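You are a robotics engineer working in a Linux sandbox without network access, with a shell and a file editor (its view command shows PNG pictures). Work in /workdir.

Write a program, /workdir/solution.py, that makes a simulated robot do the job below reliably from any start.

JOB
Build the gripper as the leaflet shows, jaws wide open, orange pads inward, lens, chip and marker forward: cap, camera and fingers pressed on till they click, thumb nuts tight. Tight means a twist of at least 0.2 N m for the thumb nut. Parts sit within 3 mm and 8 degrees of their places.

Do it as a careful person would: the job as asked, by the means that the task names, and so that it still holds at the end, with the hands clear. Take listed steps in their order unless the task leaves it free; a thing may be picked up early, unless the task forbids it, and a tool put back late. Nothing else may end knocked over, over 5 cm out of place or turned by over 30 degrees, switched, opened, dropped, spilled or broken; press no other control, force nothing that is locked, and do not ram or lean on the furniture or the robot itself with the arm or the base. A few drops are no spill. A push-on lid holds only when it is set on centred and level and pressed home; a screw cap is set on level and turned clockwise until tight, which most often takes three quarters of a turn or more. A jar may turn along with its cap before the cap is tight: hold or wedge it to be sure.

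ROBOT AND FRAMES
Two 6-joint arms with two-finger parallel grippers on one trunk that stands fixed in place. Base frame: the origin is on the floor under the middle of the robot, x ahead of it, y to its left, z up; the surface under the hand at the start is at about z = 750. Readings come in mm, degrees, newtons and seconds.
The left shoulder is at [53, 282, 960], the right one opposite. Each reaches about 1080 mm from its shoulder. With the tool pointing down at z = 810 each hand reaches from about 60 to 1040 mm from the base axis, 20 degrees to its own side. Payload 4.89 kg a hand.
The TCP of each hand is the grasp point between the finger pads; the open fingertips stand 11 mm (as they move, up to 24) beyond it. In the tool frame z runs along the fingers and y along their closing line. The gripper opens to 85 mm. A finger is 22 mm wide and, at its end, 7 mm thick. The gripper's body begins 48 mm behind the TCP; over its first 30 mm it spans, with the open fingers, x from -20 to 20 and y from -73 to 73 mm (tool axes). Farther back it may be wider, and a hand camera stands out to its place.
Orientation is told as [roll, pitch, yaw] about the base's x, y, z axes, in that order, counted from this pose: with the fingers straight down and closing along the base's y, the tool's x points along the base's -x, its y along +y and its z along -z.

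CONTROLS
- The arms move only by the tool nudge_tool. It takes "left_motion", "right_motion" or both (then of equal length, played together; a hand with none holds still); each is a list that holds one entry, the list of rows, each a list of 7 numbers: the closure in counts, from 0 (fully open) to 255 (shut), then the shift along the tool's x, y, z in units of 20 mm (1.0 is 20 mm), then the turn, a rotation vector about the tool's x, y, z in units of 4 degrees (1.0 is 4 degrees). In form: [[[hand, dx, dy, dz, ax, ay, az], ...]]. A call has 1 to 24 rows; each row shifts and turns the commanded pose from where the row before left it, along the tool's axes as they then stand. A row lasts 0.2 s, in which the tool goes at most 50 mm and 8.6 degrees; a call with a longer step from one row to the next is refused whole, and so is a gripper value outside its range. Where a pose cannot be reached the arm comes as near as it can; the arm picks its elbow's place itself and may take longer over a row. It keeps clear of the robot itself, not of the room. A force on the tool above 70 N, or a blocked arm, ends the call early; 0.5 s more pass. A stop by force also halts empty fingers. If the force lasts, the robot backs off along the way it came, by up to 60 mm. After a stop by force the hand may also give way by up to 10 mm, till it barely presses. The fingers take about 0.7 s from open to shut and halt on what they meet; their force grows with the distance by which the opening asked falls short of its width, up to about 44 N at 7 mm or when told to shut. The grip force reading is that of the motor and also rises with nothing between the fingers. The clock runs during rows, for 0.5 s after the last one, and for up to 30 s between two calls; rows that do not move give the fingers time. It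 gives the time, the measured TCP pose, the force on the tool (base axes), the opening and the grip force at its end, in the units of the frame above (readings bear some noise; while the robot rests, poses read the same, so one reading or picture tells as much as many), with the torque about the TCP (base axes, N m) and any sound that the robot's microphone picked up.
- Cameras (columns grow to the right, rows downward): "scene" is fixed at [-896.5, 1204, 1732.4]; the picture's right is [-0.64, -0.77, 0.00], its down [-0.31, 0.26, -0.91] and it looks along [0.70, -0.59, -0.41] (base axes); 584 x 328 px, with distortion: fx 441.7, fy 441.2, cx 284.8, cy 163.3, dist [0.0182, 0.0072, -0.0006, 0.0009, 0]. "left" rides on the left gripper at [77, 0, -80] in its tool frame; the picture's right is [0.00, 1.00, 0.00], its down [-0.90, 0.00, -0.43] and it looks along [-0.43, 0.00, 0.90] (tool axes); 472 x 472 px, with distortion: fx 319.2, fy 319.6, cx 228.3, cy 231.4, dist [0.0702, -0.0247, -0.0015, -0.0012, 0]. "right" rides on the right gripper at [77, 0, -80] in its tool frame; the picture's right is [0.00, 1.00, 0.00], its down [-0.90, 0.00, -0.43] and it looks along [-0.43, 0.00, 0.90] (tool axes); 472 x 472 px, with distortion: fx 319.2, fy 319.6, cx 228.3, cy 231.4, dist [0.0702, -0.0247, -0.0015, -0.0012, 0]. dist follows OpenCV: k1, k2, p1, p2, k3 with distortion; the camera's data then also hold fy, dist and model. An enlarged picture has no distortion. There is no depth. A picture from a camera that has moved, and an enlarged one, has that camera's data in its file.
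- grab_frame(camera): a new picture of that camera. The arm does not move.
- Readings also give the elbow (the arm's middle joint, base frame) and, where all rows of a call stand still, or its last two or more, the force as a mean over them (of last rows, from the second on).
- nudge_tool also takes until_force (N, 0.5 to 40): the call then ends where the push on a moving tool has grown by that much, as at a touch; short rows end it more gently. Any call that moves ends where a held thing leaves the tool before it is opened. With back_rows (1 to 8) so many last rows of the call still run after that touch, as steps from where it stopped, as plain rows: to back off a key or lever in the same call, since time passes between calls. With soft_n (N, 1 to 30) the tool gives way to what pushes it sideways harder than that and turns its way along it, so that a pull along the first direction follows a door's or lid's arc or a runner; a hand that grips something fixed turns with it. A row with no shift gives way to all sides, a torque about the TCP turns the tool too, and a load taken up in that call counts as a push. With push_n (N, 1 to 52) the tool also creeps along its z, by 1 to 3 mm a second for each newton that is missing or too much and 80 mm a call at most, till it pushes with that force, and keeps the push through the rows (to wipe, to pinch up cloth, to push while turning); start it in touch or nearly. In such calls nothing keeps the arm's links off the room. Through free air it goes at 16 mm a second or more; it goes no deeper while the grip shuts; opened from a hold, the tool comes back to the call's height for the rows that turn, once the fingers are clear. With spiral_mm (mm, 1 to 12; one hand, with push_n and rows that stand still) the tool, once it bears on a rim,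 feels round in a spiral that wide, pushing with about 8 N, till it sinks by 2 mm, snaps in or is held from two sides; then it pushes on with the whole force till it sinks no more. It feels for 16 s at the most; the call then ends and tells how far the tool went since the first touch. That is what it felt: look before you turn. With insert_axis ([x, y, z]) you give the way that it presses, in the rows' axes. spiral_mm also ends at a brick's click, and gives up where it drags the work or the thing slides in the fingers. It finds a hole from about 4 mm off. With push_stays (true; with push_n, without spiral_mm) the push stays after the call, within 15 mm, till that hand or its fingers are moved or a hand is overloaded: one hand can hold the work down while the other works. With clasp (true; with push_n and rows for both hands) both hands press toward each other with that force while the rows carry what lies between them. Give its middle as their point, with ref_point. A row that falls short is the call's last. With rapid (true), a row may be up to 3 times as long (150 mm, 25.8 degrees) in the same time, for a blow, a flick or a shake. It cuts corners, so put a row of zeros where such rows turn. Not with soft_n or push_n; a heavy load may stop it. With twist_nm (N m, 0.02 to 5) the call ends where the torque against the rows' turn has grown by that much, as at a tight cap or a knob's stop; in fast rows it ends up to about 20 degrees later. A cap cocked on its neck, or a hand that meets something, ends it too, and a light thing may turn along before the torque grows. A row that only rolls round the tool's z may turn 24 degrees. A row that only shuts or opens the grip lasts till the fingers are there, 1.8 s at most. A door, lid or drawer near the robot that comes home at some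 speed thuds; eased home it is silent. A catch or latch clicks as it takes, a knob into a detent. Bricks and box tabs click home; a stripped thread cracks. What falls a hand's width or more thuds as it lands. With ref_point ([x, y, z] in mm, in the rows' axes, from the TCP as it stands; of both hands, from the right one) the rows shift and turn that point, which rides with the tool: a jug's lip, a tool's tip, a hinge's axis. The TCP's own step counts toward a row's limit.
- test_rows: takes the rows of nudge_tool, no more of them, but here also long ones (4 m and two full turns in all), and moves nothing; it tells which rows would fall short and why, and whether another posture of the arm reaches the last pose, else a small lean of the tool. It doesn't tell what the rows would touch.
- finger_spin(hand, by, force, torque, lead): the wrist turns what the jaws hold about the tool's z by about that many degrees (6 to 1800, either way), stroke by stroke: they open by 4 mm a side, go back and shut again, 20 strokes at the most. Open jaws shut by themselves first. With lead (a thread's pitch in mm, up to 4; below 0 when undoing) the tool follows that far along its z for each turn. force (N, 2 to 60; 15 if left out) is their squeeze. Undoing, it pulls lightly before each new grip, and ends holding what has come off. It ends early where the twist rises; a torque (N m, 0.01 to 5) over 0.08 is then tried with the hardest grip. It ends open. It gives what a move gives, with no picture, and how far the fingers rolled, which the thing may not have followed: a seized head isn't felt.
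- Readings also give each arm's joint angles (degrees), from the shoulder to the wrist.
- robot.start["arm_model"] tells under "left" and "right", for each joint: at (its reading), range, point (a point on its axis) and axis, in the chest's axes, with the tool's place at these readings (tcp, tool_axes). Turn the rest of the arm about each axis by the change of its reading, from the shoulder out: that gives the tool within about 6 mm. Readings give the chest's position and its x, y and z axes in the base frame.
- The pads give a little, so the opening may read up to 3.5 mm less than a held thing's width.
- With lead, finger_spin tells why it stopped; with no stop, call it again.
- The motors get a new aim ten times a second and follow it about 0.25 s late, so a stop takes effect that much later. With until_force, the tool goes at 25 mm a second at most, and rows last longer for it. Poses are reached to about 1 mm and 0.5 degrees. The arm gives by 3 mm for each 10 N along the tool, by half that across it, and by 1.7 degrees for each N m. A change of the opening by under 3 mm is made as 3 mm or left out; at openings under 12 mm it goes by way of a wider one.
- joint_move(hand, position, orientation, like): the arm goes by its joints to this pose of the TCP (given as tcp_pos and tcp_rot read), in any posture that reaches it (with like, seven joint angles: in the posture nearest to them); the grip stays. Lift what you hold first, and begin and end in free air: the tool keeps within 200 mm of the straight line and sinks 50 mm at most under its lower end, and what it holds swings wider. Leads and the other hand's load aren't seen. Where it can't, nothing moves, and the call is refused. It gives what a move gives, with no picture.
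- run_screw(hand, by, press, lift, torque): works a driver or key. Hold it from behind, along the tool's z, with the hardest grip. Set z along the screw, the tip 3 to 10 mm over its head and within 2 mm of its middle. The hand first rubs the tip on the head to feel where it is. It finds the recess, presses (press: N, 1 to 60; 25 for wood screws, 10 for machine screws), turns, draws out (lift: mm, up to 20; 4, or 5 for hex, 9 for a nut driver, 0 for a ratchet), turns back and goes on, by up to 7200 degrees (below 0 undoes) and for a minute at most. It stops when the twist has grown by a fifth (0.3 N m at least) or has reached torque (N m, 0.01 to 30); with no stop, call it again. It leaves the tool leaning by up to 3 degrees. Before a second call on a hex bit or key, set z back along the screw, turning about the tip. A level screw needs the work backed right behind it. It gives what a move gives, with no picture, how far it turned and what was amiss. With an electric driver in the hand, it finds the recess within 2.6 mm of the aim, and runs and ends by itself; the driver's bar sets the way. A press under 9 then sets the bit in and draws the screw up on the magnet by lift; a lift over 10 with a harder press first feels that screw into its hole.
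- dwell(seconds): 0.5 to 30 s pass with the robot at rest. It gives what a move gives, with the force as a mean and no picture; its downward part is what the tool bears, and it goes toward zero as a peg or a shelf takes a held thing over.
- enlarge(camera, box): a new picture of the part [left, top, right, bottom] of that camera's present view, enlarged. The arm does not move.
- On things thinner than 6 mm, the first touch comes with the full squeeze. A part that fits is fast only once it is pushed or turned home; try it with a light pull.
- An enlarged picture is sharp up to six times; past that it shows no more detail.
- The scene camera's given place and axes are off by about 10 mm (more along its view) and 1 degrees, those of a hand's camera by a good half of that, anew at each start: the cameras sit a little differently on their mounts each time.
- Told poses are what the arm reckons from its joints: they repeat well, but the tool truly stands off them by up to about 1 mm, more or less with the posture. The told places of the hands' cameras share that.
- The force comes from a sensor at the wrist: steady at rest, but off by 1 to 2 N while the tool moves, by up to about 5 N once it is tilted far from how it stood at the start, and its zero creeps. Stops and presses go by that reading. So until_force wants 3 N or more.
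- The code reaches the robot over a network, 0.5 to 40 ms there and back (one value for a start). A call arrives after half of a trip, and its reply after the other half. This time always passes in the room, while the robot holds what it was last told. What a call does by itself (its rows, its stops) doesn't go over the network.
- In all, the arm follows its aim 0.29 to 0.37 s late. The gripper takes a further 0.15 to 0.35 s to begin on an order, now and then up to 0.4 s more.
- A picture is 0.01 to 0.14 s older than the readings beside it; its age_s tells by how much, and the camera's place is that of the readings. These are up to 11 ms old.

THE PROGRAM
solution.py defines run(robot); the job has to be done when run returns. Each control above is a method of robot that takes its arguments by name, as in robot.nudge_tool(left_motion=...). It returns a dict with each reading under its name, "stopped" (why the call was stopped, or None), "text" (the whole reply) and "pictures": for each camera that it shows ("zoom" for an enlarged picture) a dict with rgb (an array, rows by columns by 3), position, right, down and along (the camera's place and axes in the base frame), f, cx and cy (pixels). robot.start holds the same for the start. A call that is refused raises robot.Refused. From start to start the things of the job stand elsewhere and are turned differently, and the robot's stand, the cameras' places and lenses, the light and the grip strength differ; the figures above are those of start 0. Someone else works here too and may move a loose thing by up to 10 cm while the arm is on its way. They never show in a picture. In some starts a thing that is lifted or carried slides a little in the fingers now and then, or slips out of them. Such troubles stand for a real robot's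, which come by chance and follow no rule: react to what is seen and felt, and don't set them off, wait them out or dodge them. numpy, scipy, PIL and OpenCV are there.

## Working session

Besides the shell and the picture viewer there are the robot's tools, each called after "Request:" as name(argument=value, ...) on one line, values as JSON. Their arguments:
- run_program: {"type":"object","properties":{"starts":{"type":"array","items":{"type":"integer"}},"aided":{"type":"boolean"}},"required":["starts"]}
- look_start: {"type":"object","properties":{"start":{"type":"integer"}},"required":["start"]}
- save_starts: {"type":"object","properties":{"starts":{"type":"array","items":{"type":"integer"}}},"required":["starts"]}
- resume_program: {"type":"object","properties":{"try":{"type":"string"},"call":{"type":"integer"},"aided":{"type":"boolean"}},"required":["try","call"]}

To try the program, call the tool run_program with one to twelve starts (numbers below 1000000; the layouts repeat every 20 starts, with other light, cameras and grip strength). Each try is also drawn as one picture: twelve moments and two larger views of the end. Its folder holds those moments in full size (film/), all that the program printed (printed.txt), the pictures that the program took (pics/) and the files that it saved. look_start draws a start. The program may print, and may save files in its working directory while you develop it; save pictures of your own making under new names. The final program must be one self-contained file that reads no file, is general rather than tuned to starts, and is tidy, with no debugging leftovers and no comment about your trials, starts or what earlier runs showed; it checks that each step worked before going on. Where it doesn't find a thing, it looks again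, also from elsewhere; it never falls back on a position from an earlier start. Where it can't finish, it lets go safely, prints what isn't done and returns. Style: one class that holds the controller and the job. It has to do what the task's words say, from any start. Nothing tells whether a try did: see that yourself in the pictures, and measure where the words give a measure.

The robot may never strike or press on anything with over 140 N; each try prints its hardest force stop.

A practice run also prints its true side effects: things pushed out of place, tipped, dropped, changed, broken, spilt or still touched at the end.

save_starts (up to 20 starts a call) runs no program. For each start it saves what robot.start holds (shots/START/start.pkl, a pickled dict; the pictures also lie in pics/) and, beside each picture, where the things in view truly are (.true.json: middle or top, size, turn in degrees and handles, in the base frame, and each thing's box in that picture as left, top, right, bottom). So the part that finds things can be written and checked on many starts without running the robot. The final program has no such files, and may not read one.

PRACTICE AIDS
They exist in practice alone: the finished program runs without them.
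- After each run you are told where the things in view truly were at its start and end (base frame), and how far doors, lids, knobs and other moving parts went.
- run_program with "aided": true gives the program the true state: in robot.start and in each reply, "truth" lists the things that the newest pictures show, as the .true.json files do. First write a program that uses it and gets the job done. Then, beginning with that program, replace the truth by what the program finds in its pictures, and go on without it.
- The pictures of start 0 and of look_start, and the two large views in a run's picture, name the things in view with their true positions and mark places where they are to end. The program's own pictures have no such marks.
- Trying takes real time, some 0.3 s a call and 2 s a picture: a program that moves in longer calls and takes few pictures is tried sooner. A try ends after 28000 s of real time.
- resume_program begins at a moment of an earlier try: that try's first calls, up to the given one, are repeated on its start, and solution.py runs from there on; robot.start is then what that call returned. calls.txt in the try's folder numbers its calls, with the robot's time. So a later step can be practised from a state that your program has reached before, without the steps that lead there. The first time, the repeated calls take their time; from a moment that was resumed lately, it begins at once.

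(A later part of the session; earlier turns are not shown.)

View /workdir/pics/a.png

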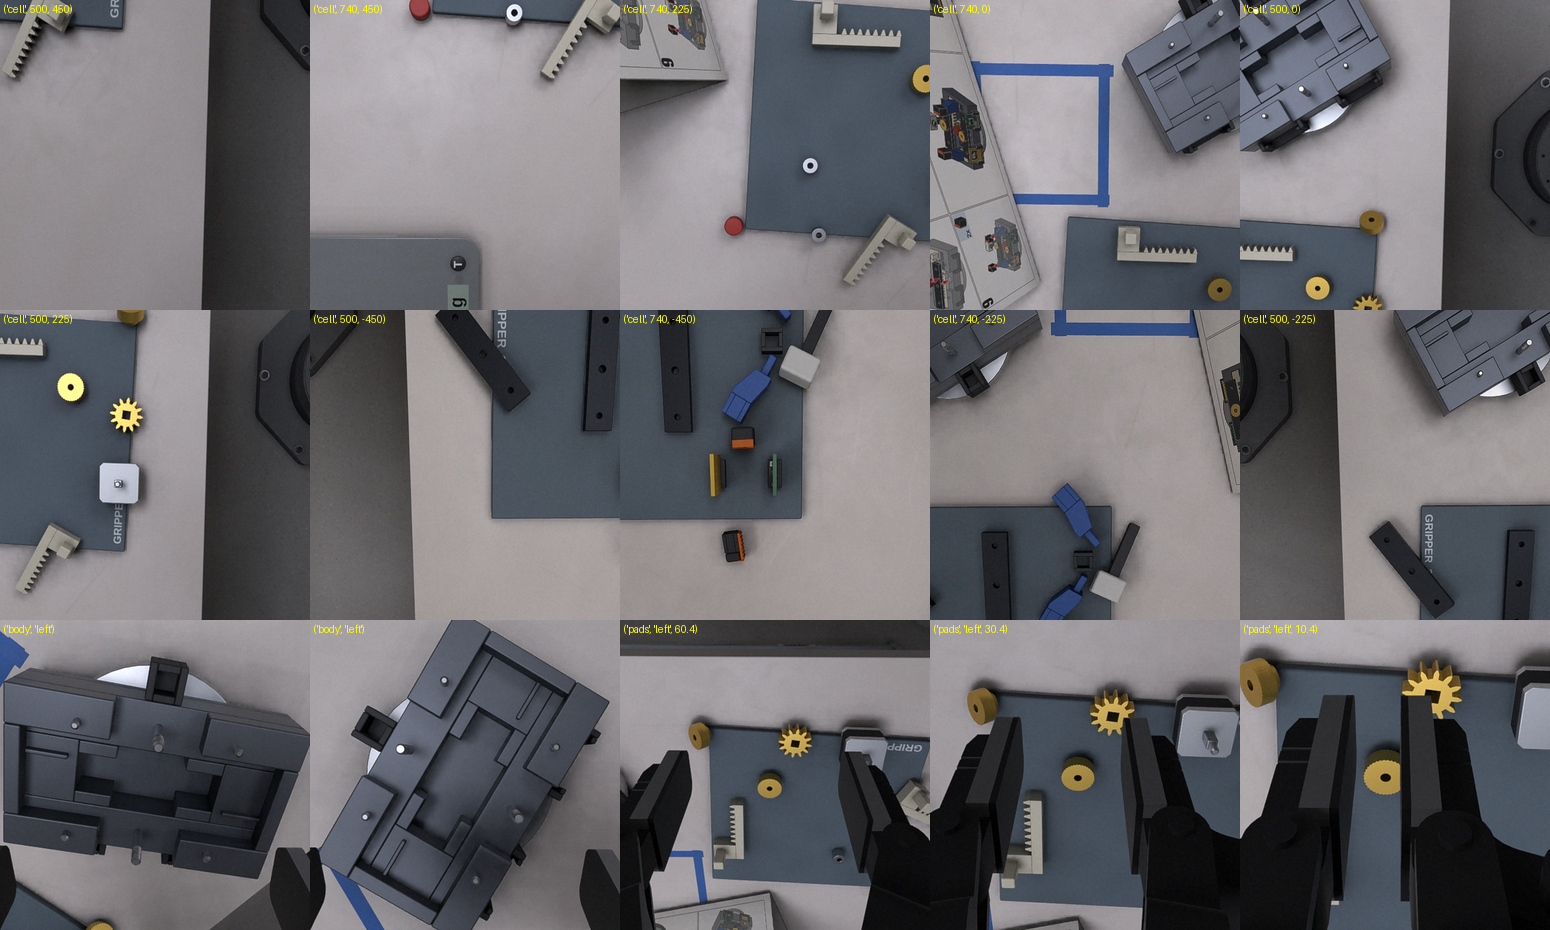

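Request:
run_program(starts=[101,102,103,104,105,106,107,108,109,110], aided=true)

```text
start 101: the program ran to its end; ended at 94 s after 88 calls; force stops 0; side effects: none; picture: runs/011_start101/film.png
truly, at the start (base frame, mm): gripper body middle [584.0, 59.0, 789.0], turned -141.0 degrees; gear motor middle [476.0, 474.0, 772.0], turned -75.0 degrees; pinion gear middle [540.0, 386.0, 764.0], turned -97.0 degrees; gear rack middle [593.0, 382.0, 774.0], turned -89.0 degrees; guide roller middle [659.0, 470.0, 756.0], turned -83.0 degrees; cover strip middle [518.0, -192.0, 763.0], turned -90.0 degrees; rubber fingertip middle [488.0, -331.0, 774.0], turned -14.0 degrees; gear rack middle [596.0, 260.0, 774.0], turned -89.0 degrees; guide roller middle [535.0, 296.0, 764.0], turned 106.0 degrees; cover strip middle [576.0, -192.0, 763.0], turned -90.0 degrees; rubber fingertip middle [591.0, -339.0, 774.0], turned -35.0 degrees; marker tile middle [630.0, -310.0, 785.0], turned -90.0 degrees; driver card middle [688.0, -310.0, 785.0], turned -90.0 degrees; shaft cap middle [469.0, 420.0, 765.0], turned -23.0 degrees; thumb nut middle [684.0, 395.0, 765.0], turned 127.0 degrees; gripper finger middle [463.0, -120.0, 765.0], turned -27.0 degrees
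truly, at the end (base frame, mm): gripper body middle [584.0, 59.0, 789.0], turned -141.0 degrees; gear motor middle [476.0, 474.0, 772.0], turned -75.0 degrees; pinion gear middle [540.0, 386.0, 764.0], turned -97.0 degrees; gear rack middle [593.0, 382.0, 774.0], turned -89.0 degrees; guide roller middle [659.0, 470.0, 756.0], turned -83.0 degrees; cover strip middle [518.0, -192.0, 763.0], turned -90.0 degrees; rubber fingertip middle [488.0, -331.0, 774.0], turned -14.0 degrees; gear rack middle [596.0, 260.0, 774.0], turned -89.0 degrees; guide roller middle [535.0, 296.0, 764.0], turned 106.0 degrees; cover strip middle [576.0, -192.0, 763.0], turned -90.0 degrees; rubber fingertip middle [591.0, -339.0, 774.0], turned -35.0 degrees; marker tile middle [630.0, -310.0, 785.0], turned -90.0 degrees; driver card middle [688.0, -310.0, 785.0], turned -90.0 degrees; shaft cap middle [469.0, 420.0, 765.0], turned -23.0 degrees; thumb nut middle [684.0, 395.0, 765.0], turned 127.0 degrees; gripper finger middle [463.0, -120.0, 765.0], turned -27.0 degrees

start 102: the program ran to its end; ended at 93 s after 88 calls; force stops 0; side effects: none; picture: runs/011_start102/film.png
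truly, at the start (base frame, mm): gripper body middle [590.0, -78.0, 789.0], turned -146.0 degrees; gear motor middle [557.0, 376.0, 777.0], turned -120.0 degrees; pinion gear middle [652.0, 323.0, 764.0], turned 73.0 degrees; gear rack middle [738.0, 365.0, 773.0], turned 25.0 degrees; guide roller middle [514.0, 289.0, 758.0], turned -94.0 degrees; cover strip middle [522.0, -294.0, 762.0], turned -43.0 degrees; rubber fingertip middle [504.0, -410.0, 761.0], turned -85.0 degrees; gear rack middle [576.0, 96.0, 771.0], turned 83.0 degrees; guide roller middle [640.0, 271.0, 764.0], turned 153.0 degrees; cover strip middle [626.0, -292.0, 763.0], turned -90.0 degrees; rubber fingertip middle [603.0, -422.0, 774.0], turned 175.0 degrees; marker tile middle [680.0, -410.0, 785.0], turned -90.0 degrees; driver card middle [738.0, -410.0, 785.0], turned -90.0 degrees; shaft cap middle [662.0, 179.0, 765.0], turned -92.0 degrees; thumb nut middle [728.0, 296.0, 765.0], turned -65.0 degrees; gripper finger middle [790.0, -399.0, 761.0], turned -157.0 degrees
truly, at the end (base frame, mm): gripper body middle [590.0, -78.0, 789.0], turned -146.0 degrees; gear motor middle [557.0, 376.0, 777.0], turned -120.0 degrees; pinion gear middle [652.0, 323.0, 764.0], turned 73.0 degrees; gear rack middle [738.0, 365.0, 773.0], turned 25.0 degrees; guide roller middle [514.0, 289.0, 758.0], turned -94.0 degrees; cover strip middle [522.0, -294.0, 762.0], turned -43.0 degrees; rubber fingertip middle [504.0, -410.0, 761.0], turned -85.0 degrees; gear rack middle [576.0, 96.0, 771.0], turned 83.0 degrees; guide roller middle [640.0, 271.0, 764.0], turned 153.0 degrees; cover strip middle [626.0, -292.0, 763.0], turned -90.0 degrees; rubber fingertip middle [603.0, -422.0, 774.0],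 turned 175.0 degrees; marker tile middle [680.0, -410.0, 785.0], turned -90.0 degrees; driver card middle [738.0, -410.0, 785.0], turned -90.0 degrees; shaft cap middle [662.0, 179.0, 765.0], turned -92.0 degrees; thumb nut middle [728.0, 296.0, 765.0], turned -65.0 degrees; gripper finger middle [790.0, -399.0, 761.0], turned -157.0 degrees

start 103: the program ran to its end; ended at 96 s after 88 calls; force stops 0; side effects: none; picture: runs/011_start103/film.png
truly, at the start (base frame, mm): gripper body middle [510.0, -10.0, 789.0], turned 13.0 degrees; gear motor middle [476.0, 370.0, 780.0], turned -81.0 degrees; pinion gear middle [425.0, 244.0, 763.0], turned 154.0 degrees; gear rack middle [565.0, 425.0, 772.0], turned -12.0 degrees; guide roller middle [644.0, 401.0, 764.0], turned -122.0 degrees; cover strip middle [449.0, -219.0, 763.0], turned 88.0 degrees; rubber fingertip middle [444.0, -425.0, 766.0], turned -2.0 degrees; gear rack middle [555.0, 238.0, 774.0], turned -89.0 degrees; guide roller middle [554.0, 352.0, 764.0], turned -52.0 degrees; cover strip middle [574.0, -251.0, 763.0], turned -99.0 degrees; rubber fingertip middle [498.0, -332.0, 774.0], turned -2.0 degrees; marker tile middle [580.0, -360.0, 785.0], turned -90.0 degrees; driver card middle [638.0, -360.0, 785.0], turned -90.0 degrees; shaft cap middle [677.0, 285.0, 762.0], turned -16.0 degrees; thumb nut middle [610.0, 337.0, 765.0], turned 160.0 degrees; gripper finger middle [411.0, -339.0, 764.0], turned -128.0 degrees
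truly, at the end (base frame, mm): gripper body middle [510.0, -10.0, 789.0], turned 13.0 degrees; gear motor middle [476.0, 370.0, 780.0], turned -81.0 degrees; pinion gear middle [425.0, 244.0, 763.0], turned 154.0 degrees; gear rack middle [565.0, 425.0, 772.0], turned -12.0 degrees; guide roller middle [644.0, 401.0, 764.0], turned -122.0 degrees; cover strip middle [449.0, -219.0, 763.0], turned 88.0 degrees; rubber fingertip middle [444.0, -425.0, 766.0], turned -2.0 degrees; gear rack middle [555.0, 238.0, 774.0], turned -89.0 degrees; guide roller middle [554.0, 352.0, 764.0], turned -52.0 degrees; cover strip middle [574.0, -251.0, 763.0], turned -99.0 degrees; rubber fingertip middle [498.0, -332.0, 774.0], turned -2.0 degrees; marker tile middle [580.0, -360.0, 785.0], turned -90.0 degrees; driver card middle [638.0, -360.0, 785.0], turned -90.0 degrees; shaft cap middle [677.0, 285.0, 762.0], turned -16.0 degrees; thumb nut middle [610.0, 337.0, 765.0], turned 160.0 degrees; gripper finger middle [411.0, -339.0, 764.0], turned -128.0 degrees

start 104: the program ran to its end; ended at 98 s after 88 calls; force stops 0; side effects: none; picture: runs/011_start104/film.png
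truly, at the start (base frame, mm): gripper body middle [692.0, -110.0, 789.0], turned 120.0 degrees; gear motor middle [642.0, 278.0, 780.0], turned -60.0 degrees; pinion gear middle [630.0, 190.0, 764.0], turned -80.0 degrees; gear rack middle [706.0, 253.0, 774.0], turned -90.0 degrees; guide roller middle [756.0, 197.0, 764.0], turned -137.0 degrees; cover strip middle [597.0, -387.0, 763.0], turned 92.0 degrees; rubber fingertip middle [728.0, -526.0, 766.0], turned -119.0 degrees; gear rack middle [706.0, 131.0, 774.0], turned -90.0 degrees; guide roller middle [750.0, 296.0, 764.0], turned -32.0 degrees; cover strip middle [646.0, -399.0, 763.0], turned 94.0 degrees; rubber fingertip middle [692.0, -457.0, 774.0], turned -87.0 degrees; marker tile middle [730.0, -460.0, 785.0], turned -90.0 degrees; driver card middle [788.0, -460.0, 785.0], turned -90.0 degrees; shaft cap middle [661.0, 90.0, 765.0], turned -172.0 degrees; thumb nut middle [789.0, 241.0, 765.0], turned -8.0 degrees; gripper finger middle [830.0, -376.0, 766.0], turned 164.0 degrees
truly, at the end (base frame, mm): gripper body middle [692.0, -110.0, 789.0], turned 120.0 degrees; gear motor middle [642.0, 278.0, 780.0], turned -60.0 degrees; pinion gear middle [630.0, 190.0, 764.0], turned -80.0 degrees; gear rack middle [706.0, 253.0, 774.0], turned -90.0 degrees; guide roller middle [756.0, 197.0, 764.0], turned -137.0 degrees; cover strip middle [597.0, -387.0, 763.0], turned 92.0 degrees; rubber fingertip middle [728.0, -526.0, 766.0], turned -119.0 degrees; gear rack middle [706.0, 131.0, 774.0], turned -90.0 degrees; guide roller middle [750.0, 296.0, 764.0], turned -32.0 degrees; cover strip middle [646.0, -399.0, 763.0], turned 94.0 degrees; rubber fingertip middle [692.0, -457.0, 774.0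], turned -87.0 degrees; marker tile middle [730.0, -460.0, 785.0], turned -90.0 degrees; driver card middle [788.0, -460.0, 785.0], turned -90.0 degrees; shaft cap middle [661.0, 90.0, 765.0], turned -172.0 degrees; thumb nut middle [789.0, 241.0, 765.0], turned -8.0 degrees; gripper finger middle [830.0, -376.0, 766.0], turned 164.0 degrees

start 105: the program ran to its end; ended at 96 s after 88 calls; force stops 0; side effects: none; picture: runs/011_start105/film.png
truly, at the start (base frame, mm): gripper body middle [536.0, -42.0, 789.0], turned -165.0 degrees; gear motor middle [483.0, 304.0, 780.0], turned 172.0 degrees; pinion gear middle [611.0, 270.0, 764.0], turned 47.0 degrees; gear rack middle [597.0, 368.0, 770.0], turned -154.0 degrees; guide roller middle [584.0, 189.0, 764.0], turned -71.0 degrees; cover strip middle [472.0, -313.0, 761.0], turned -98.0 degrees; rubber fingertip middle [673.0, -225.0, 774.0], turned -8.0 degrees; gear rack middle [552.0, 117.0, 774.0], turned 11.0 degrees; guide roller middle [479.0, 257.0, 764.0], turned -63.0 degrees; cover strip middle [613.0, -310.0, 763.0], turned -4.0 degrees; rubber fingertip middle [548.0, -436.0, 774.0], turned -146.0 degrees; marker tile middle [630.0, -410.0, 785.0], turned -90.0 degrees; driver card middle [688.0, -410.0, 785.0], turned -90.0 degrees; shaft cap middle [472.0, 214.0, 765.0], turned -13.0 degrees; thumb nut middle [664.0, 188.0, 765.0], turned -102.0 degrees; gripper finger middle [720.0, -335.0, 769.0], turned 148.0 degrees
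truly, at the end (base frame, mm): gripper body middle [536.0, -42.0, 789.0], turned -165.0 degrees; gear motor middle [483.0, 304.0, 780.0], turned 172.0 degrees; pinion gear middle [611.0, 270.0, 764.0], turned 47.0 degrees; gear rack middle [597.0, 368.0, 770.0], turned -154.0 degrees; guide roller middle [584.0, 189.0, 764.0], turned -71.0 degrees; cover strip middle [472.0, -313.0, 761.0], turned -98.0 degrees; rubber fingertip middle [673.0, -225.0, 774.0], turned -8.0 degrees; gear rack middle [552.0, 117.0, 774.0], turned 11.0 degrees; guide roller middle [479.0, 257.0, 764.0], turned -63.0 degrees; cover strip middle [613.0, -310.0, 763.0], turned -4.0 degrees; rubber fingertip middle [548.0, -436.0, 774.0], turned -146.0 degrees; marker tile middle [630.0, -410.0, 785.0], turned -90.0 degrees; driver card middle [688.0, -410.0, 785.0], turned -90.0 degrees; shaft cap middle [472.0, 214.0, 765.0], turned -13.0 degrees; thumb nut middle [664.0, 188.0, 765.0], turned -102.0 degrees; gripper finger middle [720.0, -335.0, 769.0], turned 148.0 degrees

start 106: the program ran to its end; ended at 97 s after 88 calls; force stops 0; side effects: none; picture: runs/011_start106/film.png
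truly, at the start (base frame, mm): gripper body middle [564.0, 32.0, 789.0], turned 12.0 degrees; gear motor middle [447.0, 469.0, 779.0], turned 162.0 degrees; pinion gear middle [451.0, 353.0, 764.0], turned 27.0 degrees; gear rack middle [543.0, 432.0, 774.0], turned -72.0 degrees; guide roller middle [504.0, 357.0, 764.0], turned 14.0 degrees; cover strip middle [621.0, -368.0, 760.0], turned -11.0 degrees; rubber fingertip middle [442.0, -228.0, 774.0], turned 29.0 degrees; gear rack middle [553.0, 286.0, 774.0], turned -88.0 degrees; guide roller middle [625.0, 388.0, 764.0], turned -88.0 degrees; cover strip middle [520.0, -191.0, 763.0], turned -87.0 degrees; rubber fingertip middle [608.0, -202.0, 774.0], turned 113.0 degrees; marker tile middle [580.0, -307.0, 785.0], turned -87.0 degrees; driver card middle [638.0, -304.0, 785.0], turned -87.0 degrees; shaft cap middle [437.0, 263.0, 765.0], turned 153.0 degrees; thumb nut middle [641.0, 341.0, 765.0], turned -124.0 degrees; gripper finger middle [640.0, -144.0, 769.0], turned 75.0 degrees
truly, at the end (base frame, mm): gripper body middle [564.0, 32.0, 789.0], turned 12.0 degrees; gear motor middle [447.0, 469.0, 779.0], turned 162.0 degrees; pinion gear middle [451.0, 353.0, 764.0], turned 27.0 degrees; gear rack middle [543.0, 432.0, 774.0], turned -72.0 degrees; guide roller middle [504.0, 357.0, 764.0], turned 14.0 degrees; cover strip middle [621.0, -368.0, 760.0], turned -11.0 degrees; rubber fingertip middle [442.0, -228.0, 774.0], turned 29.0 degrees; gear rack middle [553.0, 286.0, 774.0], turned -88.0 degrees; guide roller middle [625.0, 388.0, 764.0], turned -88.0 degrees; cover strip middle [520.0, -191.0, 763.0], turned -87.0 degrees; shaft cap middle [437.0, 263.0, 765.0], turned 153.0 degrees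; thumb nut middle [641.0, 341.0, 765.0], turned -124.0 degrees; gripper finger middle [640.0, -144.0, 769.0], turned 75.0 degrees; thumb nut middle [603.0, 252.0, 765.0], turned -87.0 degrees; gripper finger middle [632.0, -248.0, 769.0], turned 139.0 degrees; wrist camera middle [454.0, -359.0, 763.0], turned -43.0 degrees

start 107: the program ran to its end; ended at 95 s after 88 calls; force stops 0; side effects: none; picture: runs/011_start107/film.png
truly, at the start (base frame, mm): gripper body middle [669.0, -22.0, 789.0], turned -24.0 degrees; gear motor middle [597.0, 427.0, 777.0], turned -146.0 degrees; pinion gear middle [524.0, 362.0, 763.0], turned -78.0 degrees; gear rack middle [653.0, 348.0, 774.0], turned -94.0 degrees; guide roller middle [610.0, 360.0, 764.0], turned 126.0 degrees; cover strip middle [515.0, -280.0, 761.0], turned -120.0 degrees; rubber fingertip middle [668.0, -217.0, 774.0], turned 34.0 degrees; gear rack middle [662.0, 163.0, 774.0], turned 130.0 degrees; guide roller middle [727.0, 305.0, 764.0], turned 27.0 degrees; cover strip middle [626.0, -242.0, 763.0], turned -90.0 degrees; rubber fingertip middle [633.0, -382.0, 774.0], turned -104.0 degrees; marker tile middle [680.0, -360.0, 785.0], turned -90.0 degrees; driver card middle [738.0, -360.0, 785.0], turned -90.0 degrees; shaft cap middle [511.0, 156.0, 760.0], turned -11.0 degrees; thumb nut middle [742.0, 239.0, 765.0], turned -100.0 degrees; gripper finger middle [792.0, -244.0, 761.0], turned 174.0 degrees
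truly, at the end (base frame, mm): gripper body middle [669.0, -22.0, 789.0], turned -24.0 degrees; gear motor middle [597.0, 427.0, 777.0], turned -146.0 degrees; pinion gear middle [524.0, 362.0, 763.0], turned -78.0 degrees; gear rack middle [653.0, 348.0, 774.0], turned -94.0 degrees; guide roller middle [610.0, 360.0, 764.0], turned 126.0 degrees; cover strip middle [515.0, -280.0, 761.0], turned -120.0 degrees; rubber fingertip middle [668.0, -217.0, 774.0], turned 34.0 degrees; gear rack middle [662.0, 163.0, 774.0], turned 130.0 degrees; guide roller middle [727.0, 305.0, 764.0], turned 27.0 degrees; cover strip middle [626.0, -242.0, 763.0], turned -90.0 degrees; rubber fingertip middle [633.0, -382.0, 774.0], turned -104.0 degrees; marker tile middle [680.0, -360.0, 785.0], turned -90.0 degrees; driver card middle [738.0, -360.0, 785.0], turned -90.0 degrees; shaft cap middle [511.0, 156.0, 760.0], turned -11.0 degrees; thumb nut middle [742.0, 239.0, 765.0], turned -100.0 degrees; gripper finger middle [792.0, -244.0, 761.0], turned 174.0 degrees

start 108: the program ran to its end; ended at 96 s after 88 calls; force stops 0; side effects: none; picture: runs/011_start108/film.png
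truly, at the start (base frame, mm): gripper body middle [561.0, -116.0, 789.0], turned -94.0 degrees; gear motor middle [576.0, 241.0, 780.0], turned 66.0 degrees; pinion gear middle [693.0, 162.0, 764.0], turned -106.0 degrees; gear rack middle [541.0, 169.0, 774.0], turned -165.0 degrees; guide roller middle [651.0, 247.0, 764.0], turned 25.0 degrees; cover strip middle [472.0, -306.0, 762.0], turned 4.0 degrees; rubber fingertip middle [484.0, -535.0, 760.0], turned -102.0 degrees; gear rack middle [614.0, 54.0, 772.0], turned 103.0 degrees; guide roller middle [469.0, 286.0, 758.0], turned 92.0 degrees; cover strip middle [576.0, -342.0, 763.0], turned -90.0 degrees; rubber fingertip middle [553.0, -450.0, 774.0], turned 138.0 degrees; marker tile middle [630.0, -460.0, 785.0], turned -90.0 degrees; driver card middle [688.0, -460.0, 785.0], turned -90.0 degrees; shaft cap middle [492.0, 45.0, 757.0], turned -142.0 degrees; thumb nut middle [706.0, 317.0, 761.0], turned -67.0 degrees; gripper finger middle [733.0, -323.0, 761.0], turned -168.0 degrees
truly, at the end (base frame, mm): gripper body middle [561.0, -116.0, 789.0], turned -94.0 degrees; gear motor middle [576.0, 241.0, 780.0], turned 66.0 degrees; pinion gear middle [693.0, 162.0, 764.0], turned -106.0 degrees; gear rack middle [541.0, 169.0, 774.0], turned -165.0 degrees; guide roller middle [651.0, 247.0, 764.0], turned 25.0 degrees; cover strip middle [472.0, -306.0, 762.0], turned 4.0 degrees; rubber fingertip middle [484.0, -535.0, 760.0], turned -102.0 degrees; gear rack middle [614.0, 54.0, 772.0], turned 103.0 degrees; guide roller middle [469.0, 286.0, 758.0], turned 92.0 degrees; cover strip middle [576.0, -342.0, 763.0], turned -90.0 degrees; rubber fingertip middle [553.0, -450.0, 774.0],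 turned 138.0 degrees; marker tile middle [630.0, -460.0, 785.0], turned -90.0 degrees; driver card middle [688.0, -460.0, 785.0], turned -90.0 degrees; shaft cap middle [492.0, 45.0, 757.0], turned -142.0 degrees; thumb nut middle [706.0, 317.0, 761.0], turned -67.0 degrees; gripper finger middle [733.0, -323.0, 761.0], turned -168.0 degrees

start 109: the program ran to its end; ended at 97 s after 88 calls; force stops 0; side effects: none; picture: runs/011_start109/film.png
truly, at the start (base frame, mm): gripper body middle [667.0, -30.0, 789.0], turned -139.0 degrees; gear motor middle [799.0, 268.0, 780.0], turned 59.0 degrees; pinion gear middle [589.0, 248.0, 764.0], turned -111.0 degrees; gear rack middle [702.0, 293.0, 774.0], turned 100.0 degrees; guide roller middle [597.0, 353.0, 764.0], turned -97.0 degrees; cover strip middle [812.0, -274.0, 763.0], turned 67.0 degrees; rubber fingertip middle [584.0, -215.0, 774.0], turned -158.0 degrees; gear rack middle [675.0, 186.0, 774.0], turned -89.0 degrees; guide roller middle [634.0, 236.0, 764.0], turned 176.0 degrees; cover strip middle [674.0, -297.0, 763.0], turned -75.0 degrees; rubber fingertip middle [742.0, -327.0, 774.0], turned 116.0 degrees; marker tile middle [730.0, -391.0, 785.0], turned -90.0 degrees; driver card middle [789.0, -390.0, 785.0], turned -90.0 degrees; shaft cap middle [586.0, 175.0, 765.0], turned 130.0 degrees; thumb nut middle [782.0, 214.0, 765.0], turned -95.0 degrees; gripper finger middle [576.0, -264.0, 769.0], turned -74.0 degrees
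truly, at the end (base frame, mm): gripper body middle [667.0, -30.0, 789.0], turned -139.0 degrees; gear motor middle [799.0, 268.0, 780.0], turned 59.0 degrees; pinion gear middle [589.0, 248.0, 764.0], turned -111.0 degrees; gear rack middle [702.0, 293.0, 774.0], turned 100.0 degrees; guide roller middle [597.0, 353.0, 764.0], turned -97.0 degrees; cover strip middle [812.0, -274.0, 763.0], turned 67.0 degrees; rubber fingertip middle [584.0, -215.0, 774.0], turned -158.0 degrees; gear rack middle [675.0, 186.0, 774.0], turned -89.0 degrees; guide roller middle [634.0, 236.0, 764.0], turned 176.0 degrees; cover strip middle [674.0, -297.0, 763.0], turned -75.0 degrees; rubber fingertip middle [742.0, -327.0, 774.0], turned 116.0 degrees; marker tile middle [730.0, -391.0, 785.0], turned -90.0 degrees; driver card middle [789.0, -390.0, 785.0], turned -90.0 degrees; shaft cap middle [586.0, 175.0, 765.0], turned 130.0 degrees; thumb nut middle [782.0, 214.0, 765.0], turned -95.0 degrees; gripper finger middle [576.0, -264.0, 769.0], turned -74.0 degrees

start 110: the program ran to its end; ended at 96 s after 88 calls; force stops 0; side effects: none; picture: runs/011_start110/film.png
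truly, at the start (base frame, mm): gripper body middle [699.0, 93.0, 789.0], turned -154.0 degrees; gear motor middle [623.0, 482.0, 780.0], turned -80.0 degrees; pinion gear middle [769.0, 434.0, 764.0], turned 111.0 degrees; gear rack middle [700.0, 448.0, 774.0], turned -88.0 degrees; guide roller middle [764.0, 491.0, 764.0], turned -68.0 degrees; cover strip middle [588.0, -64.0, 761.0], turned -175.0 degrees; rubber fingertip middle [849.0, -212.0, 760.0], turned -16.0 degrees; gear rack middle [705.0, 326.0, 774.0], turned -88.0 degrees; guide roller middle [712.0, 524.0, 756.0], turned 68.0 degrees; cover strip middle [676.0, -142.0, 763.0], turned -90.0 degrees; rubber fingertip middle [686.0, -300.0, 774.0], turned -132.0 degrees; marker tile middle [730.0, -260.0, 785.0], turned -90.0 degrees; driver card middle [788.0, -260.0, 785.0], turned -90.0 degrees; shaft cap middle [647.0, 320.0, 765.0], turned -38.0 degrees; thumb nut middle [796.0, 356.0, 765.0], turned 141.0 degrees; gripper finger middle [610.0, -262.0, 769.0], turned -35.0 degrees
truly, at the end (base frame, mm): gripper body middle [699.0, 93.0, 789.0], turned -154.0 degrees; gear motor middle [623.0, 482.0, 780.0], turned -80.0 degrees; pinion gear middle [769.0, 434.0, 764.0], turned 111.0 degrees; gear rack middle [700.0, 448.0, 774.0], turned -88.0 degrees; guide roller middle [764.0, 491.0, 764.0], turned -68.0 degrees; cover strip middle [588.0, -64.0, 761.0], turned -175.0 degrees; rubber fingertip middle [849.0, -212.0, 760.0], turned -16.0 degrees; gear rack middle [705.0, 326.0, 774.0], turned -88.0 degrees; guide roller middle [712.0, 524.0, 756.0], turned 68.0 degrees; cover strip middle [676.0, -142.0, 763.0], turned -90.0 degrees; rubber fingertip middle [686.0, -300.0, 774.0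], turned -132.0 degrees; marker tile middle [730.0, -260.0, 785.0], turned -90.0 degrees; driver card middle [788.0, -260.0, 785.0], turned -90.0 degrees; shaft cap middle [647.0, 320.0, 765.0], turned -38.0 degrees; thumb nut middle [796.0, 356.0, 765.0], turned 141.0 degrees; gripper finger middle [610.0, -262.0, 769.0], turned -35.0 degrees
```

Request:
run_program(starts=[111,112,113,114,115,116,117,118,119], aided=true)

```text
start 111: the program ran to its end; ended at 93 s after 88 calls; force stops 0; side effects: none; picture: runs/012_start111/film.png
truly, at the start (base frame, mm): gripper body middle [607.0, -28.0, 789.0], turned -32.0 degrees; gear motor middle [551.0, 357.0, 777.0], turned -80.0 degrees; pinion gear middle [590.0, 226.0, 764.0], turned -76.0 degrees; gear rack middle [661.0, 293.0, 774.0], turned -86.0 degrees; guide roller middle [749.0, 258.0, 764.0], turned -163.0 degrees; cover strip middle [547.0, -230.0, 763.0], turned -104.0 degrees; rubber fingertip middle [506.0, -337.0, 760.0], turned -25.0 degrees; gear rack middle [756.0, 339.0, 774.0], turned -22.0 degrees; guide roller middle [545.0, 243.0, 764.0], turned -165.0 degrees; cover strip middle [626.0, -292.0, 763.0], turned -90.0 degrees; rubber fingertip middle [744.0, -332.0, 774.0], turned -95.0 degrees; marker tile middle [680.0, -410.0, 785.0], turned -90.0 degrees; driver card middle [738.0, -410.0, 785.0], turned -90.0 degrees; shaft cap middle [578.0, 131.0, 765.0], turned 87.0 degrees; thumb nut middle [568.0, 295.0, 765.0], turned 78.0 degrees; gripper finger middle [690.0, -281.0, 769.0], turned -113.0 degrees
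truly, at the end (base frame, mm): gripper body middle [607.0, -28.0, 789.0], turned -32.0 degrees; gear motor middle [551.0, 357.0, 777.0], turned -80.0 degrees; pinion gear middle [590.0, 226.0, 764.0], turned -76.0 degrees; gear rack middle [661.0, 293.0, 774.0], turned -86.0 degrees; guide roller middle [749.0, 258.0, 764.0], turned -163.0 degrees; cover strip middle [547.0, -230.0, 763.0], turned -104.0 degrees; rubber fingertip middle [506.0, -337.0, 760.0], turned -25.0 degrees; gear rack middle [756.0, 339.0, 774.0], turned -22.0 degrees; guide roller middle [545.0, 243.0, 764.0], turned -165.0 degrees; cover strip middle [626.0, -292.0, 763.0], turned -90.0 degrees; rubber fingertip middle [744.0, -332.0, 774.0], turned -95.0 degrees; marker tile middle [680.0, -410.0, 785.0], turned -90.0 degrees; driver card middle [738.0, -410.0, 785.0], turned -90.0 degrees; shaft cap middle [578.0, 131.0, 765.0], turned 87.0 degrees; thumb nut middle [568.0, 295.0, 765.0], turned 78.0 degrees; gripper finger middle [690.0, -281.0, 769.0], turned -113.0 degrees

start 112: the program ran to its end; ended at 93 s after 88 calls; force stops 0; side effects: none; picture: runs/012_start112/film.png
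truly, at the start (base frame, mm): gripper body middle [704.0, 57.0, 789.0], turned 162.0 degrees; gear motor middle [622.0, 493.0, 780.0], turned -10.0 degrees; pinion gear middle [608.0, 432.0, 764.0], turned 29.0 degrees; gear rack middle [725.0, 444.0, 774.0], turned -96.0 degrees; guide roller middle [793.0, 462.0, 764.0], turned -122.0 degrees; cover strip middle [593.0, -302.0, 763.0], turned -81.0 degrees; rubber fingertip middle [719.0, -335.0, 761.0], turned -175.0 degrees; gear rack middle [669.0, 246.0, 769.0], turned 15.0 degrees; guide roller middle [777.0, 432.0, 764.0], turned -179.0 degrees; cover strip middle [676.0, -142.0, 763.0], turned -90.0 degrees; rubber fingertip middle [786.0, -201.0, 774.0], turned -156.0 degrees; marker tile middle [730.0, -260.0, 785.0], turned -90.0 degrees; driver card middle [788.0, -260.0, 785.0], turned -90.0 degrees; shaft cap middle [566.0, 265.0, 757.0], turned 159.0 degrees; thumb nut middle [792.0, 354.0, 765.0], turned -96.0 degrees; gripper finger middle [561.0, -87.0, 761.0], turned -11.0 degrees
truly, at the end (base frame, mm): gripper body middle [704.0, 57.0, 789.0], turned 162.0 degrees; gear motor middle [622.0, 493.0, 780.0], turned -10.0 degrees; pinion gear middle [608.0, 432.0, 764.0], turned 29.0 degrees; gear rack middle [725.0, 444.0, 774.0], turned -96.0 degrees; guide roller middle [793.0, 462.0, 764.0], turned -122.0 degrees; cover strip middle [593.0, -302.0, 763.0], turned -81.0 degrees; rubber fingertip middle [719.0, -335.0, 761.0], turned -175.0 degrees; gear rack middle [669.0, 246.0, 769.0], turned 15.0 degrees; guide roller middle [777.0, 432.0, 764.0], turned -179.0 degrees; cover strip middle [676.0, -142.0, 763.0], turned -90.0 degrees; rubber fingertip middle [786.0, -201.0, 774.0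], turned -156.0 degrees; marker tile middle [730.0, -260.0, 785.0], turned -90.0 degrees; driver card middle [788.0, -260.0, 785.0], turned -90.0 degrees; shaft cap middle [566.0, 265.0, 757.0], turned 159.0 degrees; thumb nut middle [792.0, 354.0, 765.0], turned -96.0 degrees; gripper finger middle [561.0, -87.0, 761.0], turned -11.0 degrees

start 113: the program ran to its end; ended at 97 s after 88 calls; force stops 0; side effects: none; picture: runs/012_start113/film.png
truly, at the start (base frame, mm): gripper body middle [555.0, -35.0, 789.0], turned -169.0 degrees; gear motor middle [525.0, 409.0, 780.0], turned 35.0 degrees; pinion gear middle [483.0, 282.0, 764.0], turned 117.0 degrees; gear rack middle [622.0, 414.0, 774.0], turned -61.0 degrees; guide roller middle [535.0, 340.0, 764.0], turned 114.0 degrees; cover strip middle [485.0, -261.0, 763.0], turned -81.0 degrees; rubber fingertip middle [733.0, -319.0, 766.0], turned 84.0 degrees; gear rack middle [540.0, 194.0, 774.0], turned 79.0 degrees; guide roller middle [485.0, 336.0, 764.0], turned 104.0 degrees; cover strip middle [564.0, -255.0, 763.0], turned -97.0 degrees; rubber fingertip middle [565.0, -358.0, 774.0], turned 89.0 degrees; marker tile middle [624.0, -357.0, 785.0], turned -91.0 degrees; driver card middle [683.0, -357.0, 785.0], turned -91.0 degrees; shaft cap middle [710.0, 334.0, 765.0], turned -38.0 degrees; thumb nut middle [684.0, 275.0, 765.0], turned -92.0 degrees; gripper finger middle [702.0, -419.0, 765.0], turned 104.0 degrees
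truly, at the end (base frame, mm): gripper body middle [555.0, -35.0, 789.0], turned -169.0 degrees; gear motor middle [525.0, 409.0, 780.0], turned 35.0 degrees; pinion gear middle [483.0, 282.0, 764.0], turned 117.0 degrees; gear rack middle [622.0, 414.0, 774.0], turned -61.0 degrees; guide roller middle [535.0, 340.0, 764.0], turned 114.0 degrees; cover strip middle [485.0, -261.0, 763.0], turned -81.0 degrees; rubber fingertip middle [733.0, -319.0, 766.0], turned 84.0 degrees; gear rack middle [540.0, 194.0, 774.0], turned 79.0 degrees; guide roller middle [485.0, 336.0, 764.0], turned 104.0 degrees; cover strip middle [564.0, -255.0, 763.0], turned -97.0 degrees; rubber fingertip middle [565.0, -358.0, 774.0], turned 89.0 degrees; marker tile middle [624.0, -357.0, 785.0], turned -91.0 degrees; driver card middle [683.0, -357.0, 785.0], turned -91.0 degrees; shaft cap middle [710.0, 334.0, 765.0], turned -38.0 degrees; thumb nut middle [684.0, 275.0, 765.0], turned -92.0 degrees; gripper finger middle [702.0, -419.0, 765.0], turned 104.0 degrees

start 114: the program ran to its end; ended at 90 s after 86 calls; force stops 0; side effects: none; picture: runs/012_start114/film.png
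truly, at the start (base frame, mm): gripper body middle [474.0, -80.0, 789.0], turned -34.0 degrees; gear motor middle [434.0, 289.0, 780.0], turned -31.0 degrees; pinion gear middle [438.0, 197.0, 764.0], turned -42.0 degrees; gear rack middle [551.0, 259.0, 774.0], turned 42.0 degrees; guide roller middle [629.0, 199.0, 764.0], turned -105.0 degrees; cover strip middle [432.0, -485.0, 763.0], turned 163.0 degrees; rubber fingertip middle [520.0, -506.0, 774.0], turned 78.0 degrees; gear rack middle [528.0, 133.0, 774.0], turned 173.0 degrees; guide roller middle [640.0, 274.0, 764.0], turned 149.0 degrees; cover strip middle [526.0, -342.0, 763.0], turned -90.0 degrees; rubber fingertip middle [472.0, -402.0, 774.0], turned 170.0 degrees; marker tile middle [580.0, -460.0, 785.0], turned -90.0 degrees; driver card middle [638.0, -460.0, 785.0], turned -90.0 degrees; shaft cap middle [442.0, 62.0, 762.0], turned -51.0 degrees; thumb nut middle [605.0, 159.0, 765.0], turned 27.0 degrees; gripper finger middle [416.0, -404.0, 767.0], turned 132.0 degrees
truly, at the end (base frame, mm): gripper body middle [474.0, -80.0, 789.0], turned -34.0 degrees; gear motor middle [434.0, 289.0, 780.0], turned -31.0 degrees; pinion gear middle [438.0, 197.0, 764.0], turned -42.0 degrees; gear rack middle [551.0, 259.0, 774.0], turned 42.0 degrees; guide roller middle [629.0, 199.0, 764.0], turned -105.0 degrees; cover strip middle [432.0, -485.0, 763.0], turned 163.0 degrees; rubber fingertip middle [520.0, -506.0, 774.0], turned 78.0 degrees; gear rack middle [528.0, 133.0, 774.0], turned 173.0 degrees; guide roller middle [640.0, 274.0, 764.0], turned 149.0 degrees; cover strip middle [526.0, -342.0, 763.0], turned -90.0 degrees; rubber fingertip middle [472.0, -402.0, 774.0],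 turned 170.0 degrees; marker tile middle [580.0, -460.0, 785.0], turned -90.0 degrees; driver card middle [638.0, -460.0, 785.0], turned -90.0 degrees; shaft cap middle [442.0, 62.0, 762.0], turned -51.0 degrees; thumb nut middle [605.0, 159.0, 765.0], turned 27.0 degrees; gripper finger middle [416.0, -404.0, 767.0], turned 132.0 degrees

start 115: the program ran to its end; ended at 93 s after 88 calls; force stops 0; side effects: none; picture: runs/012_start115/film.png
truly, at the start (base frame, mm): gripper body middle [592.0, -40.0, 789.0], turned 8.0 degrees; gear motor middle [512.0, 324.0, 780.0], turned 179.0 degrees; pinion gear middle [495.0, 216.0, 764.0], turned 61.0 degrees; gear rack middle [606.0, 303.0, 774.0], turned -90.0 degrees; guide roller middle [620.0, 374.0, 756.0], turned -179.0 degrees; cover strip middle [518.0, -292.0, 763.0], turned -90.0 degrees; rubber fingertip middle [481.0, -267.0, 774.0], turned -178.0 degrees; gear rack middle [606.0, 181.0, 774.0], turned -90.0 degrees; guide roller middle [652.0, 301.0, 764.0], turned -162.0 degrees; cover strip middle [576.0, -292.0, 763.0], turned -90.0 degrees; rubber fingertip middle [525.0, -444.0, 774.0], turned -168.0 degrees; marker tile middle [630.0, -410.0, 785.0], turned -90.0 degrees; driver card middle [688.0, -410.0, 785.0], turned -90.0 degrees; shaft cap middle [459.0, 147.0, 760.0], turned 102.0 degrees; thumb nut middle [705.0, 367.0, 761.0], turned -177.0 degrees; gripper finger middle [662.0, -226.0, 769.0], turned 135.0 degrees
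truly, at the end (base frame, mm): gripper body middle [592.0, -40.0, 789.0], turned 8.0 degrees; gear motor middle [512.0, 324.0, 780.0], turned 179.0 degrees; pinion gear middle [495.0, 216.0, 764.0], turned 61.0 degrees; gear rack middle [606.0, 303.0, 774.0], turned -90.0 degrees; guide roller middle [620.0, 374.0, 756.0], turned -179.0 degrees; cover strip middle [518.0, -292.0, 763.0], turned -90.0 degrees; rubber fingertip middle [481.0, -267.0, 774.0], turned -178.0 degrees; gear rack middle [606.0, 181.0, 774.0], turned -90.0 degrees; guide roller middle [652.0, 301.0, 764.0], turned -162.0 degrees; cover strip middle [576.0, -292.0, 763.0], turned -90.0 degrees; rubber fingertip middle [525.0, -444.0, 774.0], turned -168.0 degrees; marker tile middle [630.0, -410.0, 785.0], turned -90.0 degrees; driver card middle [688.0, -410.0, 785.0], turned -90.0 degrees; shaft cap middle [459.0, 147.0, 760.0], turned 102.0 degrees; thumb nut middle [705.0, 367.0, 761.0], turned -177.0 degrees; gripper finger middle [662.0, -226.0, 769.0], turned 135.0 degrees

start 116: the program ran to its end; ended at 95 s after 88 calls; force stops 0; side effects: none; picture: runs/012_start116/film.png
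truly, at the start (base frame, mm): gripper body middle [598.0, 18.0, 789.0], turned 17.0 degrees; gear motor middle [546.0, 401.0, 780.0], turned -119.0 degrees; pinion gear middle [539.0, 303.0, 764.0], turned -85.0 degrees; gear rack middle [669.0, 330.0, 774.0], turned 80.0 degrees; guide roller middle [620.0, 413.0, 760.0], turned -161.0 degrees; cover strip middle [526.0, -400.0, 762.0], turned -74.0 degrees; rubber fingertip middle [494.0, -176.0, 761.0], turned 110.0 degrees; gear rack middle [634.0, 220.0, 774.0], turned -99.0 degrees; guide roller middle [626.0, 354.0, 764.0], turned -158.0 degrees; cover strip middle [626.0, -242.0, 763.0], turned -90.0 degrees; rubber fingertip middle [709.0, -384.0, 774.0], turned 178.0 degrees; marker tile middle [680.0, -360.0, 785.0], turned -90.0 degrees; driver card middle [738.0, -360.0, 785.0], turned -90.0 degrees; shaft cap middle [761.0, 178.0, 760.0], turned -101.0 degrees; thumb nut middle [734.0, 381.0, 765.0], turned 39.0 degrees; gripper finger middle [518.0, -277.0, 765.0], turned -163.0 degrees
truly, at the end (base frame, mm): gripper body middle [598.0, 18.0, 789.0], turned 17.0 degrees; gear motor middle [546.0, 401.0, 780.0], turned -119.0 degrees; pinion gear middle [539.0, 303.0, 764.0], turned -85.0 degrees; gear rack middle [669.0, 330.0, 774.0], turned 80.0 degrees; guide roller middle [620.0, 413.0, 760.0], turned -161.0 degrees; cover strip middle [526.0, -400.0, 762.0], turned -74.0 degrees; rubber fingertip middle [494.0, -176.0, 761.0], turned 110.0 degrees; gear rack middle [634.0, 220.0, 774.0], turned -99.0 degrees; guide roller middle [626.0, 354.0, 764.0], turned -158.0 degrees; cover strip middle [626.0, -242.0, 763.0], turned -90.0 degrees; rubber fingertip middle [709.0, -384.0, 774.0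], turned 178.0 degrees; marker tile middle [680.0, -360.0, 785.0], turned -90.0 degrees; driver card middle [738.0, -360.0, 785.0], turned -90.0 degrees; shaft cap middle [761.0, 178.0, 760.0], turned -101.0 degrees; thumb nut middle [734.0, 381.0, 765.0], turned 39.0 degrees; gripper finger middle [518.0, -277.0, 765.0], turned -163.0 degrees

start 117: the program ran to its end; ended at 92 s after 88 calls; force stops 0; side effects: none; picture: runs/012_start117/film.png
truly, at the start (base frame, mm): gripper body middle [492.0, -55.0, 789.0], turned 9.0 degrees; gear motor middle [459.0, 365.0, 778.0], turned 94.0 degrees; pinion gear middle [500.0, 270.0, 764.0], turned 170.0 degrees; gear rack middle [558.0, 304.0, 774.0], turned -86.0 degrees; guide roller middle [612.0, 264.0, 764.0], turned 118.0 degrees; cover strip middle [435.0, -320.0, 763.0], turned 116.0 degrees; rubber fingertip middle [683.0, -325.0, 766.0], turned 0.0 degrees; gear rack middle [451.0, 136.0, 774.0], turned -96.0 degrees; guide roller middle [450.0, 281.0, 764.0], turned -76.0 degrees; cover strip middle [526.0, -292.0, 763.0], turned -90.0 degrees; rubber fingertip middle [516.0, -429.0, 774.0], turned 170.0 degrees; marker tile middle [580.0, -410.0, 785.0], turned -90.0 degrees; driver card middle [638.0, -410.0, 785.0], turned -90.0 degrees; shaft cap middle [631.0, 107.0, 757.0], turned 116.0 degrees; thumb nut middle [643.0, 373.0, 761.0], turned 38.0 degrees; gripper finger middle [433.0, -451.0, 769.0], turned -107.0 degrees
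truly, at the end (base frame, mm): gripper body middle [492.0, -55.0, 789.0], turned 9.0 degrees; gear motor middle [459.0, 365.0, 778.0], turned 94.0 degrees; pinion gear middle [500.0, 270.0, 764.0], turned 170.0 degrees; gear rack middle [558.0, 304.0, 774.0], turned -86.0 degrees; guide roller middle [612.0, 264.0, 764.0], turned 118.0 degrees; cover strip middle [435.0, -320.0, 763.0], turned 116.0 degrees; rubber fingertip middle [683.0, -325.0, 766.0], turned 0.0 degrees; gear rack middle [451.0, 136.0, 774.0], turned -96.0 degrees; guide roller middle [450.0, 281.0, 764.0], turned -76.0 degrees; cover strip middle [526.0, -292.0, 763.0], turned -90.0 degrees; rubber fingertip middle [516.0, -429.0, 774.0], turned 170.0 degrees; marker tile middle [580.0, -410.0, 785.0], turned -90.0 degrees; driver card middle [638.0, -410.0, 785.0], turned -90.0 degrees; shaft cap middle [631.0, 107.0, 757.0], turned 116.0 degrees; thumb nut middle [643.0, 373.0, 761.0], turned 38.0 degrees; gripper finger middle [433.0, -451.0, 769.0], turned -107.0 degrees

start 118: the program ran to its end; ended at 94 s after 86 calls; force stops 0; side effects: none; picture: runs/012_start118/film.png
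truly, at the start (base frame, mm): gripper body middle [475.0, -102.0, 789.0], turned 89.0 degrees; gear motor middle [425.0, 307.0, 780.0], turned -115.0 degrees; pinion gear middle [388.0, 198.0, 764.0], turned -133.0 degrees; gear rack middle [613.0, 230.0, 774.0], turned 167.0 degrees; guide roller middle [521.0, 203.0, 764.0], turned 141.0 degrees; cover strip middle [398.0, -271.0, 763.0], turned -51.0 degrees; rubber fingertip middle [514.0, -306.0, 774.0], turned -158.0 degrees; gear rack middle [432.0, 113.0, 774.0], turned 161.0 degrees; guide roller middle [549.0, 321.0, 758.0], turned -177.0 degrees; cover strip middle [476.0, -427.0, 763.0], turned -101.0 degrees; rubber fingertip middle [575.0, -389.0, 774.0], turned -176.0 degrees; marker tile middle [520.0, -460.0, 785.0], turned -97.0 degrees; driver card middle [578.0, -467.0, 785.0], turned -97.0 degrees; shaft cap middle [597.0, 56.0, 757.0], turned 1.0 degrees; thumb nut middle [582.0, 170.0, 765.0], turned -90.0 degrees; gripper finger middle [633.0, -413.0, 763.0], turned -158.0 degrees
truly, at the end (base frame, mm): gripper body middle [475.0, -102.0, 789.0], turned 89.0 degrees; gear motor middle [425.0, 307.0, 780.0], turned -115.0 degrees; pinion gear middle [388.0, 198.0, 764.0], turned -133.0 degrees; gear rack middle [613.0, 230.0, 774.0], turned 167.0 degrees; guide roller middle [521.0, 203.0, 764.0], turned 141.0 degrees; cover strip middle [398.0, -271.0, 763.0], turned -51.0 degrees; rubber fingertip middle [514.0, -306.0, 774.0], turned -158.0 degrees; gear rack middle [432.0, 113.0, 774.0], turned 161.0 degrees; guide roller middle [549.0, 321.0, 758.0], turned -177.0 degrees; cover strip middle [476.0, -427.0, 763.0], turned -101.0 degrees; rubber fingertip middle [575.0, -389.0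, 774.0], turned -176.0 degrees; marker tile middle [520.0, -460.0, 785.0], turned -97.0 degrees; driver card middle [578.0, -467.0, 785.0], turned -97.0 degrees; shaft cap middle [597.0, 56.0, 757.0], turned 1.0 degrees; thumb nut middle [582.0, 170.0, 765.0], turned -90.0 degrees; gripper finger middle [633.0, -413.0, 763.0], turned -158.0 degrees

start 119: the program ran to its end; ended at 92 s after 88 calls; force stops 0; side effects: none; picture: runs/012_start119/film.png
truly, at the start (base frame, mm): gripper body middle [614.0, -65.0, 789.0], turned -151.0 degrees; gear motor middle [725.0, 378.0, 777.0], turned -126.0 degrees; pinion gear middle [558.0, 241.0, 764.0], turned 9.0 degrees; gear rack middle [588.0, 332.0, 774.0], turned 89.0 degrees; guide roller middle [645.0, 205.0, 764.0], turned -9.0 degrees; cover strip middle [522.0, -344.0, 761.0], turned -104.0 degrees; rubber fingertip middle [768.0, -427.0, 774.0], turned -168.0 degrees; gear rack middle [671.0, 100.0, 772.0], turned 139.0 degrees; guide roller middle [748.0, 259.0, 764.0], turned -1.0 degrees; cover strip middle [626.0, -292.0, 763.0], turned -90.0 degrees; rubber fingertip middle [602.0, -397.0, 774.0], turned 99.0 degrees; marker tile middle [680.0, -410.0, 785.0], turned -90.0 degrees; driver card middle [738.0, -410.0, 785.0], turned -90.0 degrees; shaft cap middle [801.0, 160.0, 760.0], turned 79.0 degrees; thumb nut middle [742.0, 221.0, 765.0], turned -89.0 degrees; gripper finger middle [585.0, -491.0, 760.0], turned 9.0 degrees
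truly, at the end (base frame, mm): gripper body middle [614.0, -65.0, 789.0], turned -151.0 degrees; gear motor middle [725.0, 378.0, 777.0], turned -126.0 degrees; pinion gear middle [558.0, 241.0, 764.0], turned 9.0 degrees; gear rack middle [588.0, 332.0, 774.0], turned 89.0 degrees; guide roller middle [645.0, 205.0, 764.0], turned -9.0 degrees; cover strip middle [522.0, -344.0, 761.0], turned -104.0 degrees; rubber fingertip middle [768.0, -427.0, 774.0], turned -168.0 degrees; gear rack middle [671.0, 100.0, 772.0], turned 139.0 degrees; guide roller middle [748.0, 259.0, 764.0], turned -1.0 degrees; cover strip middle [626.0, -292.0, 763.0], turned -90.0 degrees; rubber fingertip middle [602.0, -397.0, 774.0], turned 99.0 degrees; marker tile middle [680.0, -410.0, 785.0], turned -90.0 degrees; driver card middle [738.0, -410.0, 785.0], turned -90.0 degrees; shaft cap middle [801.0, 160.0, 760.0], turned 79.0 degrees; thumb nut middle [742.0, 221.0, 765.0], turned -89.0 degrees; gripper finger middle [585.0, -491.0, 760.0], turned 9.0 degrees
```

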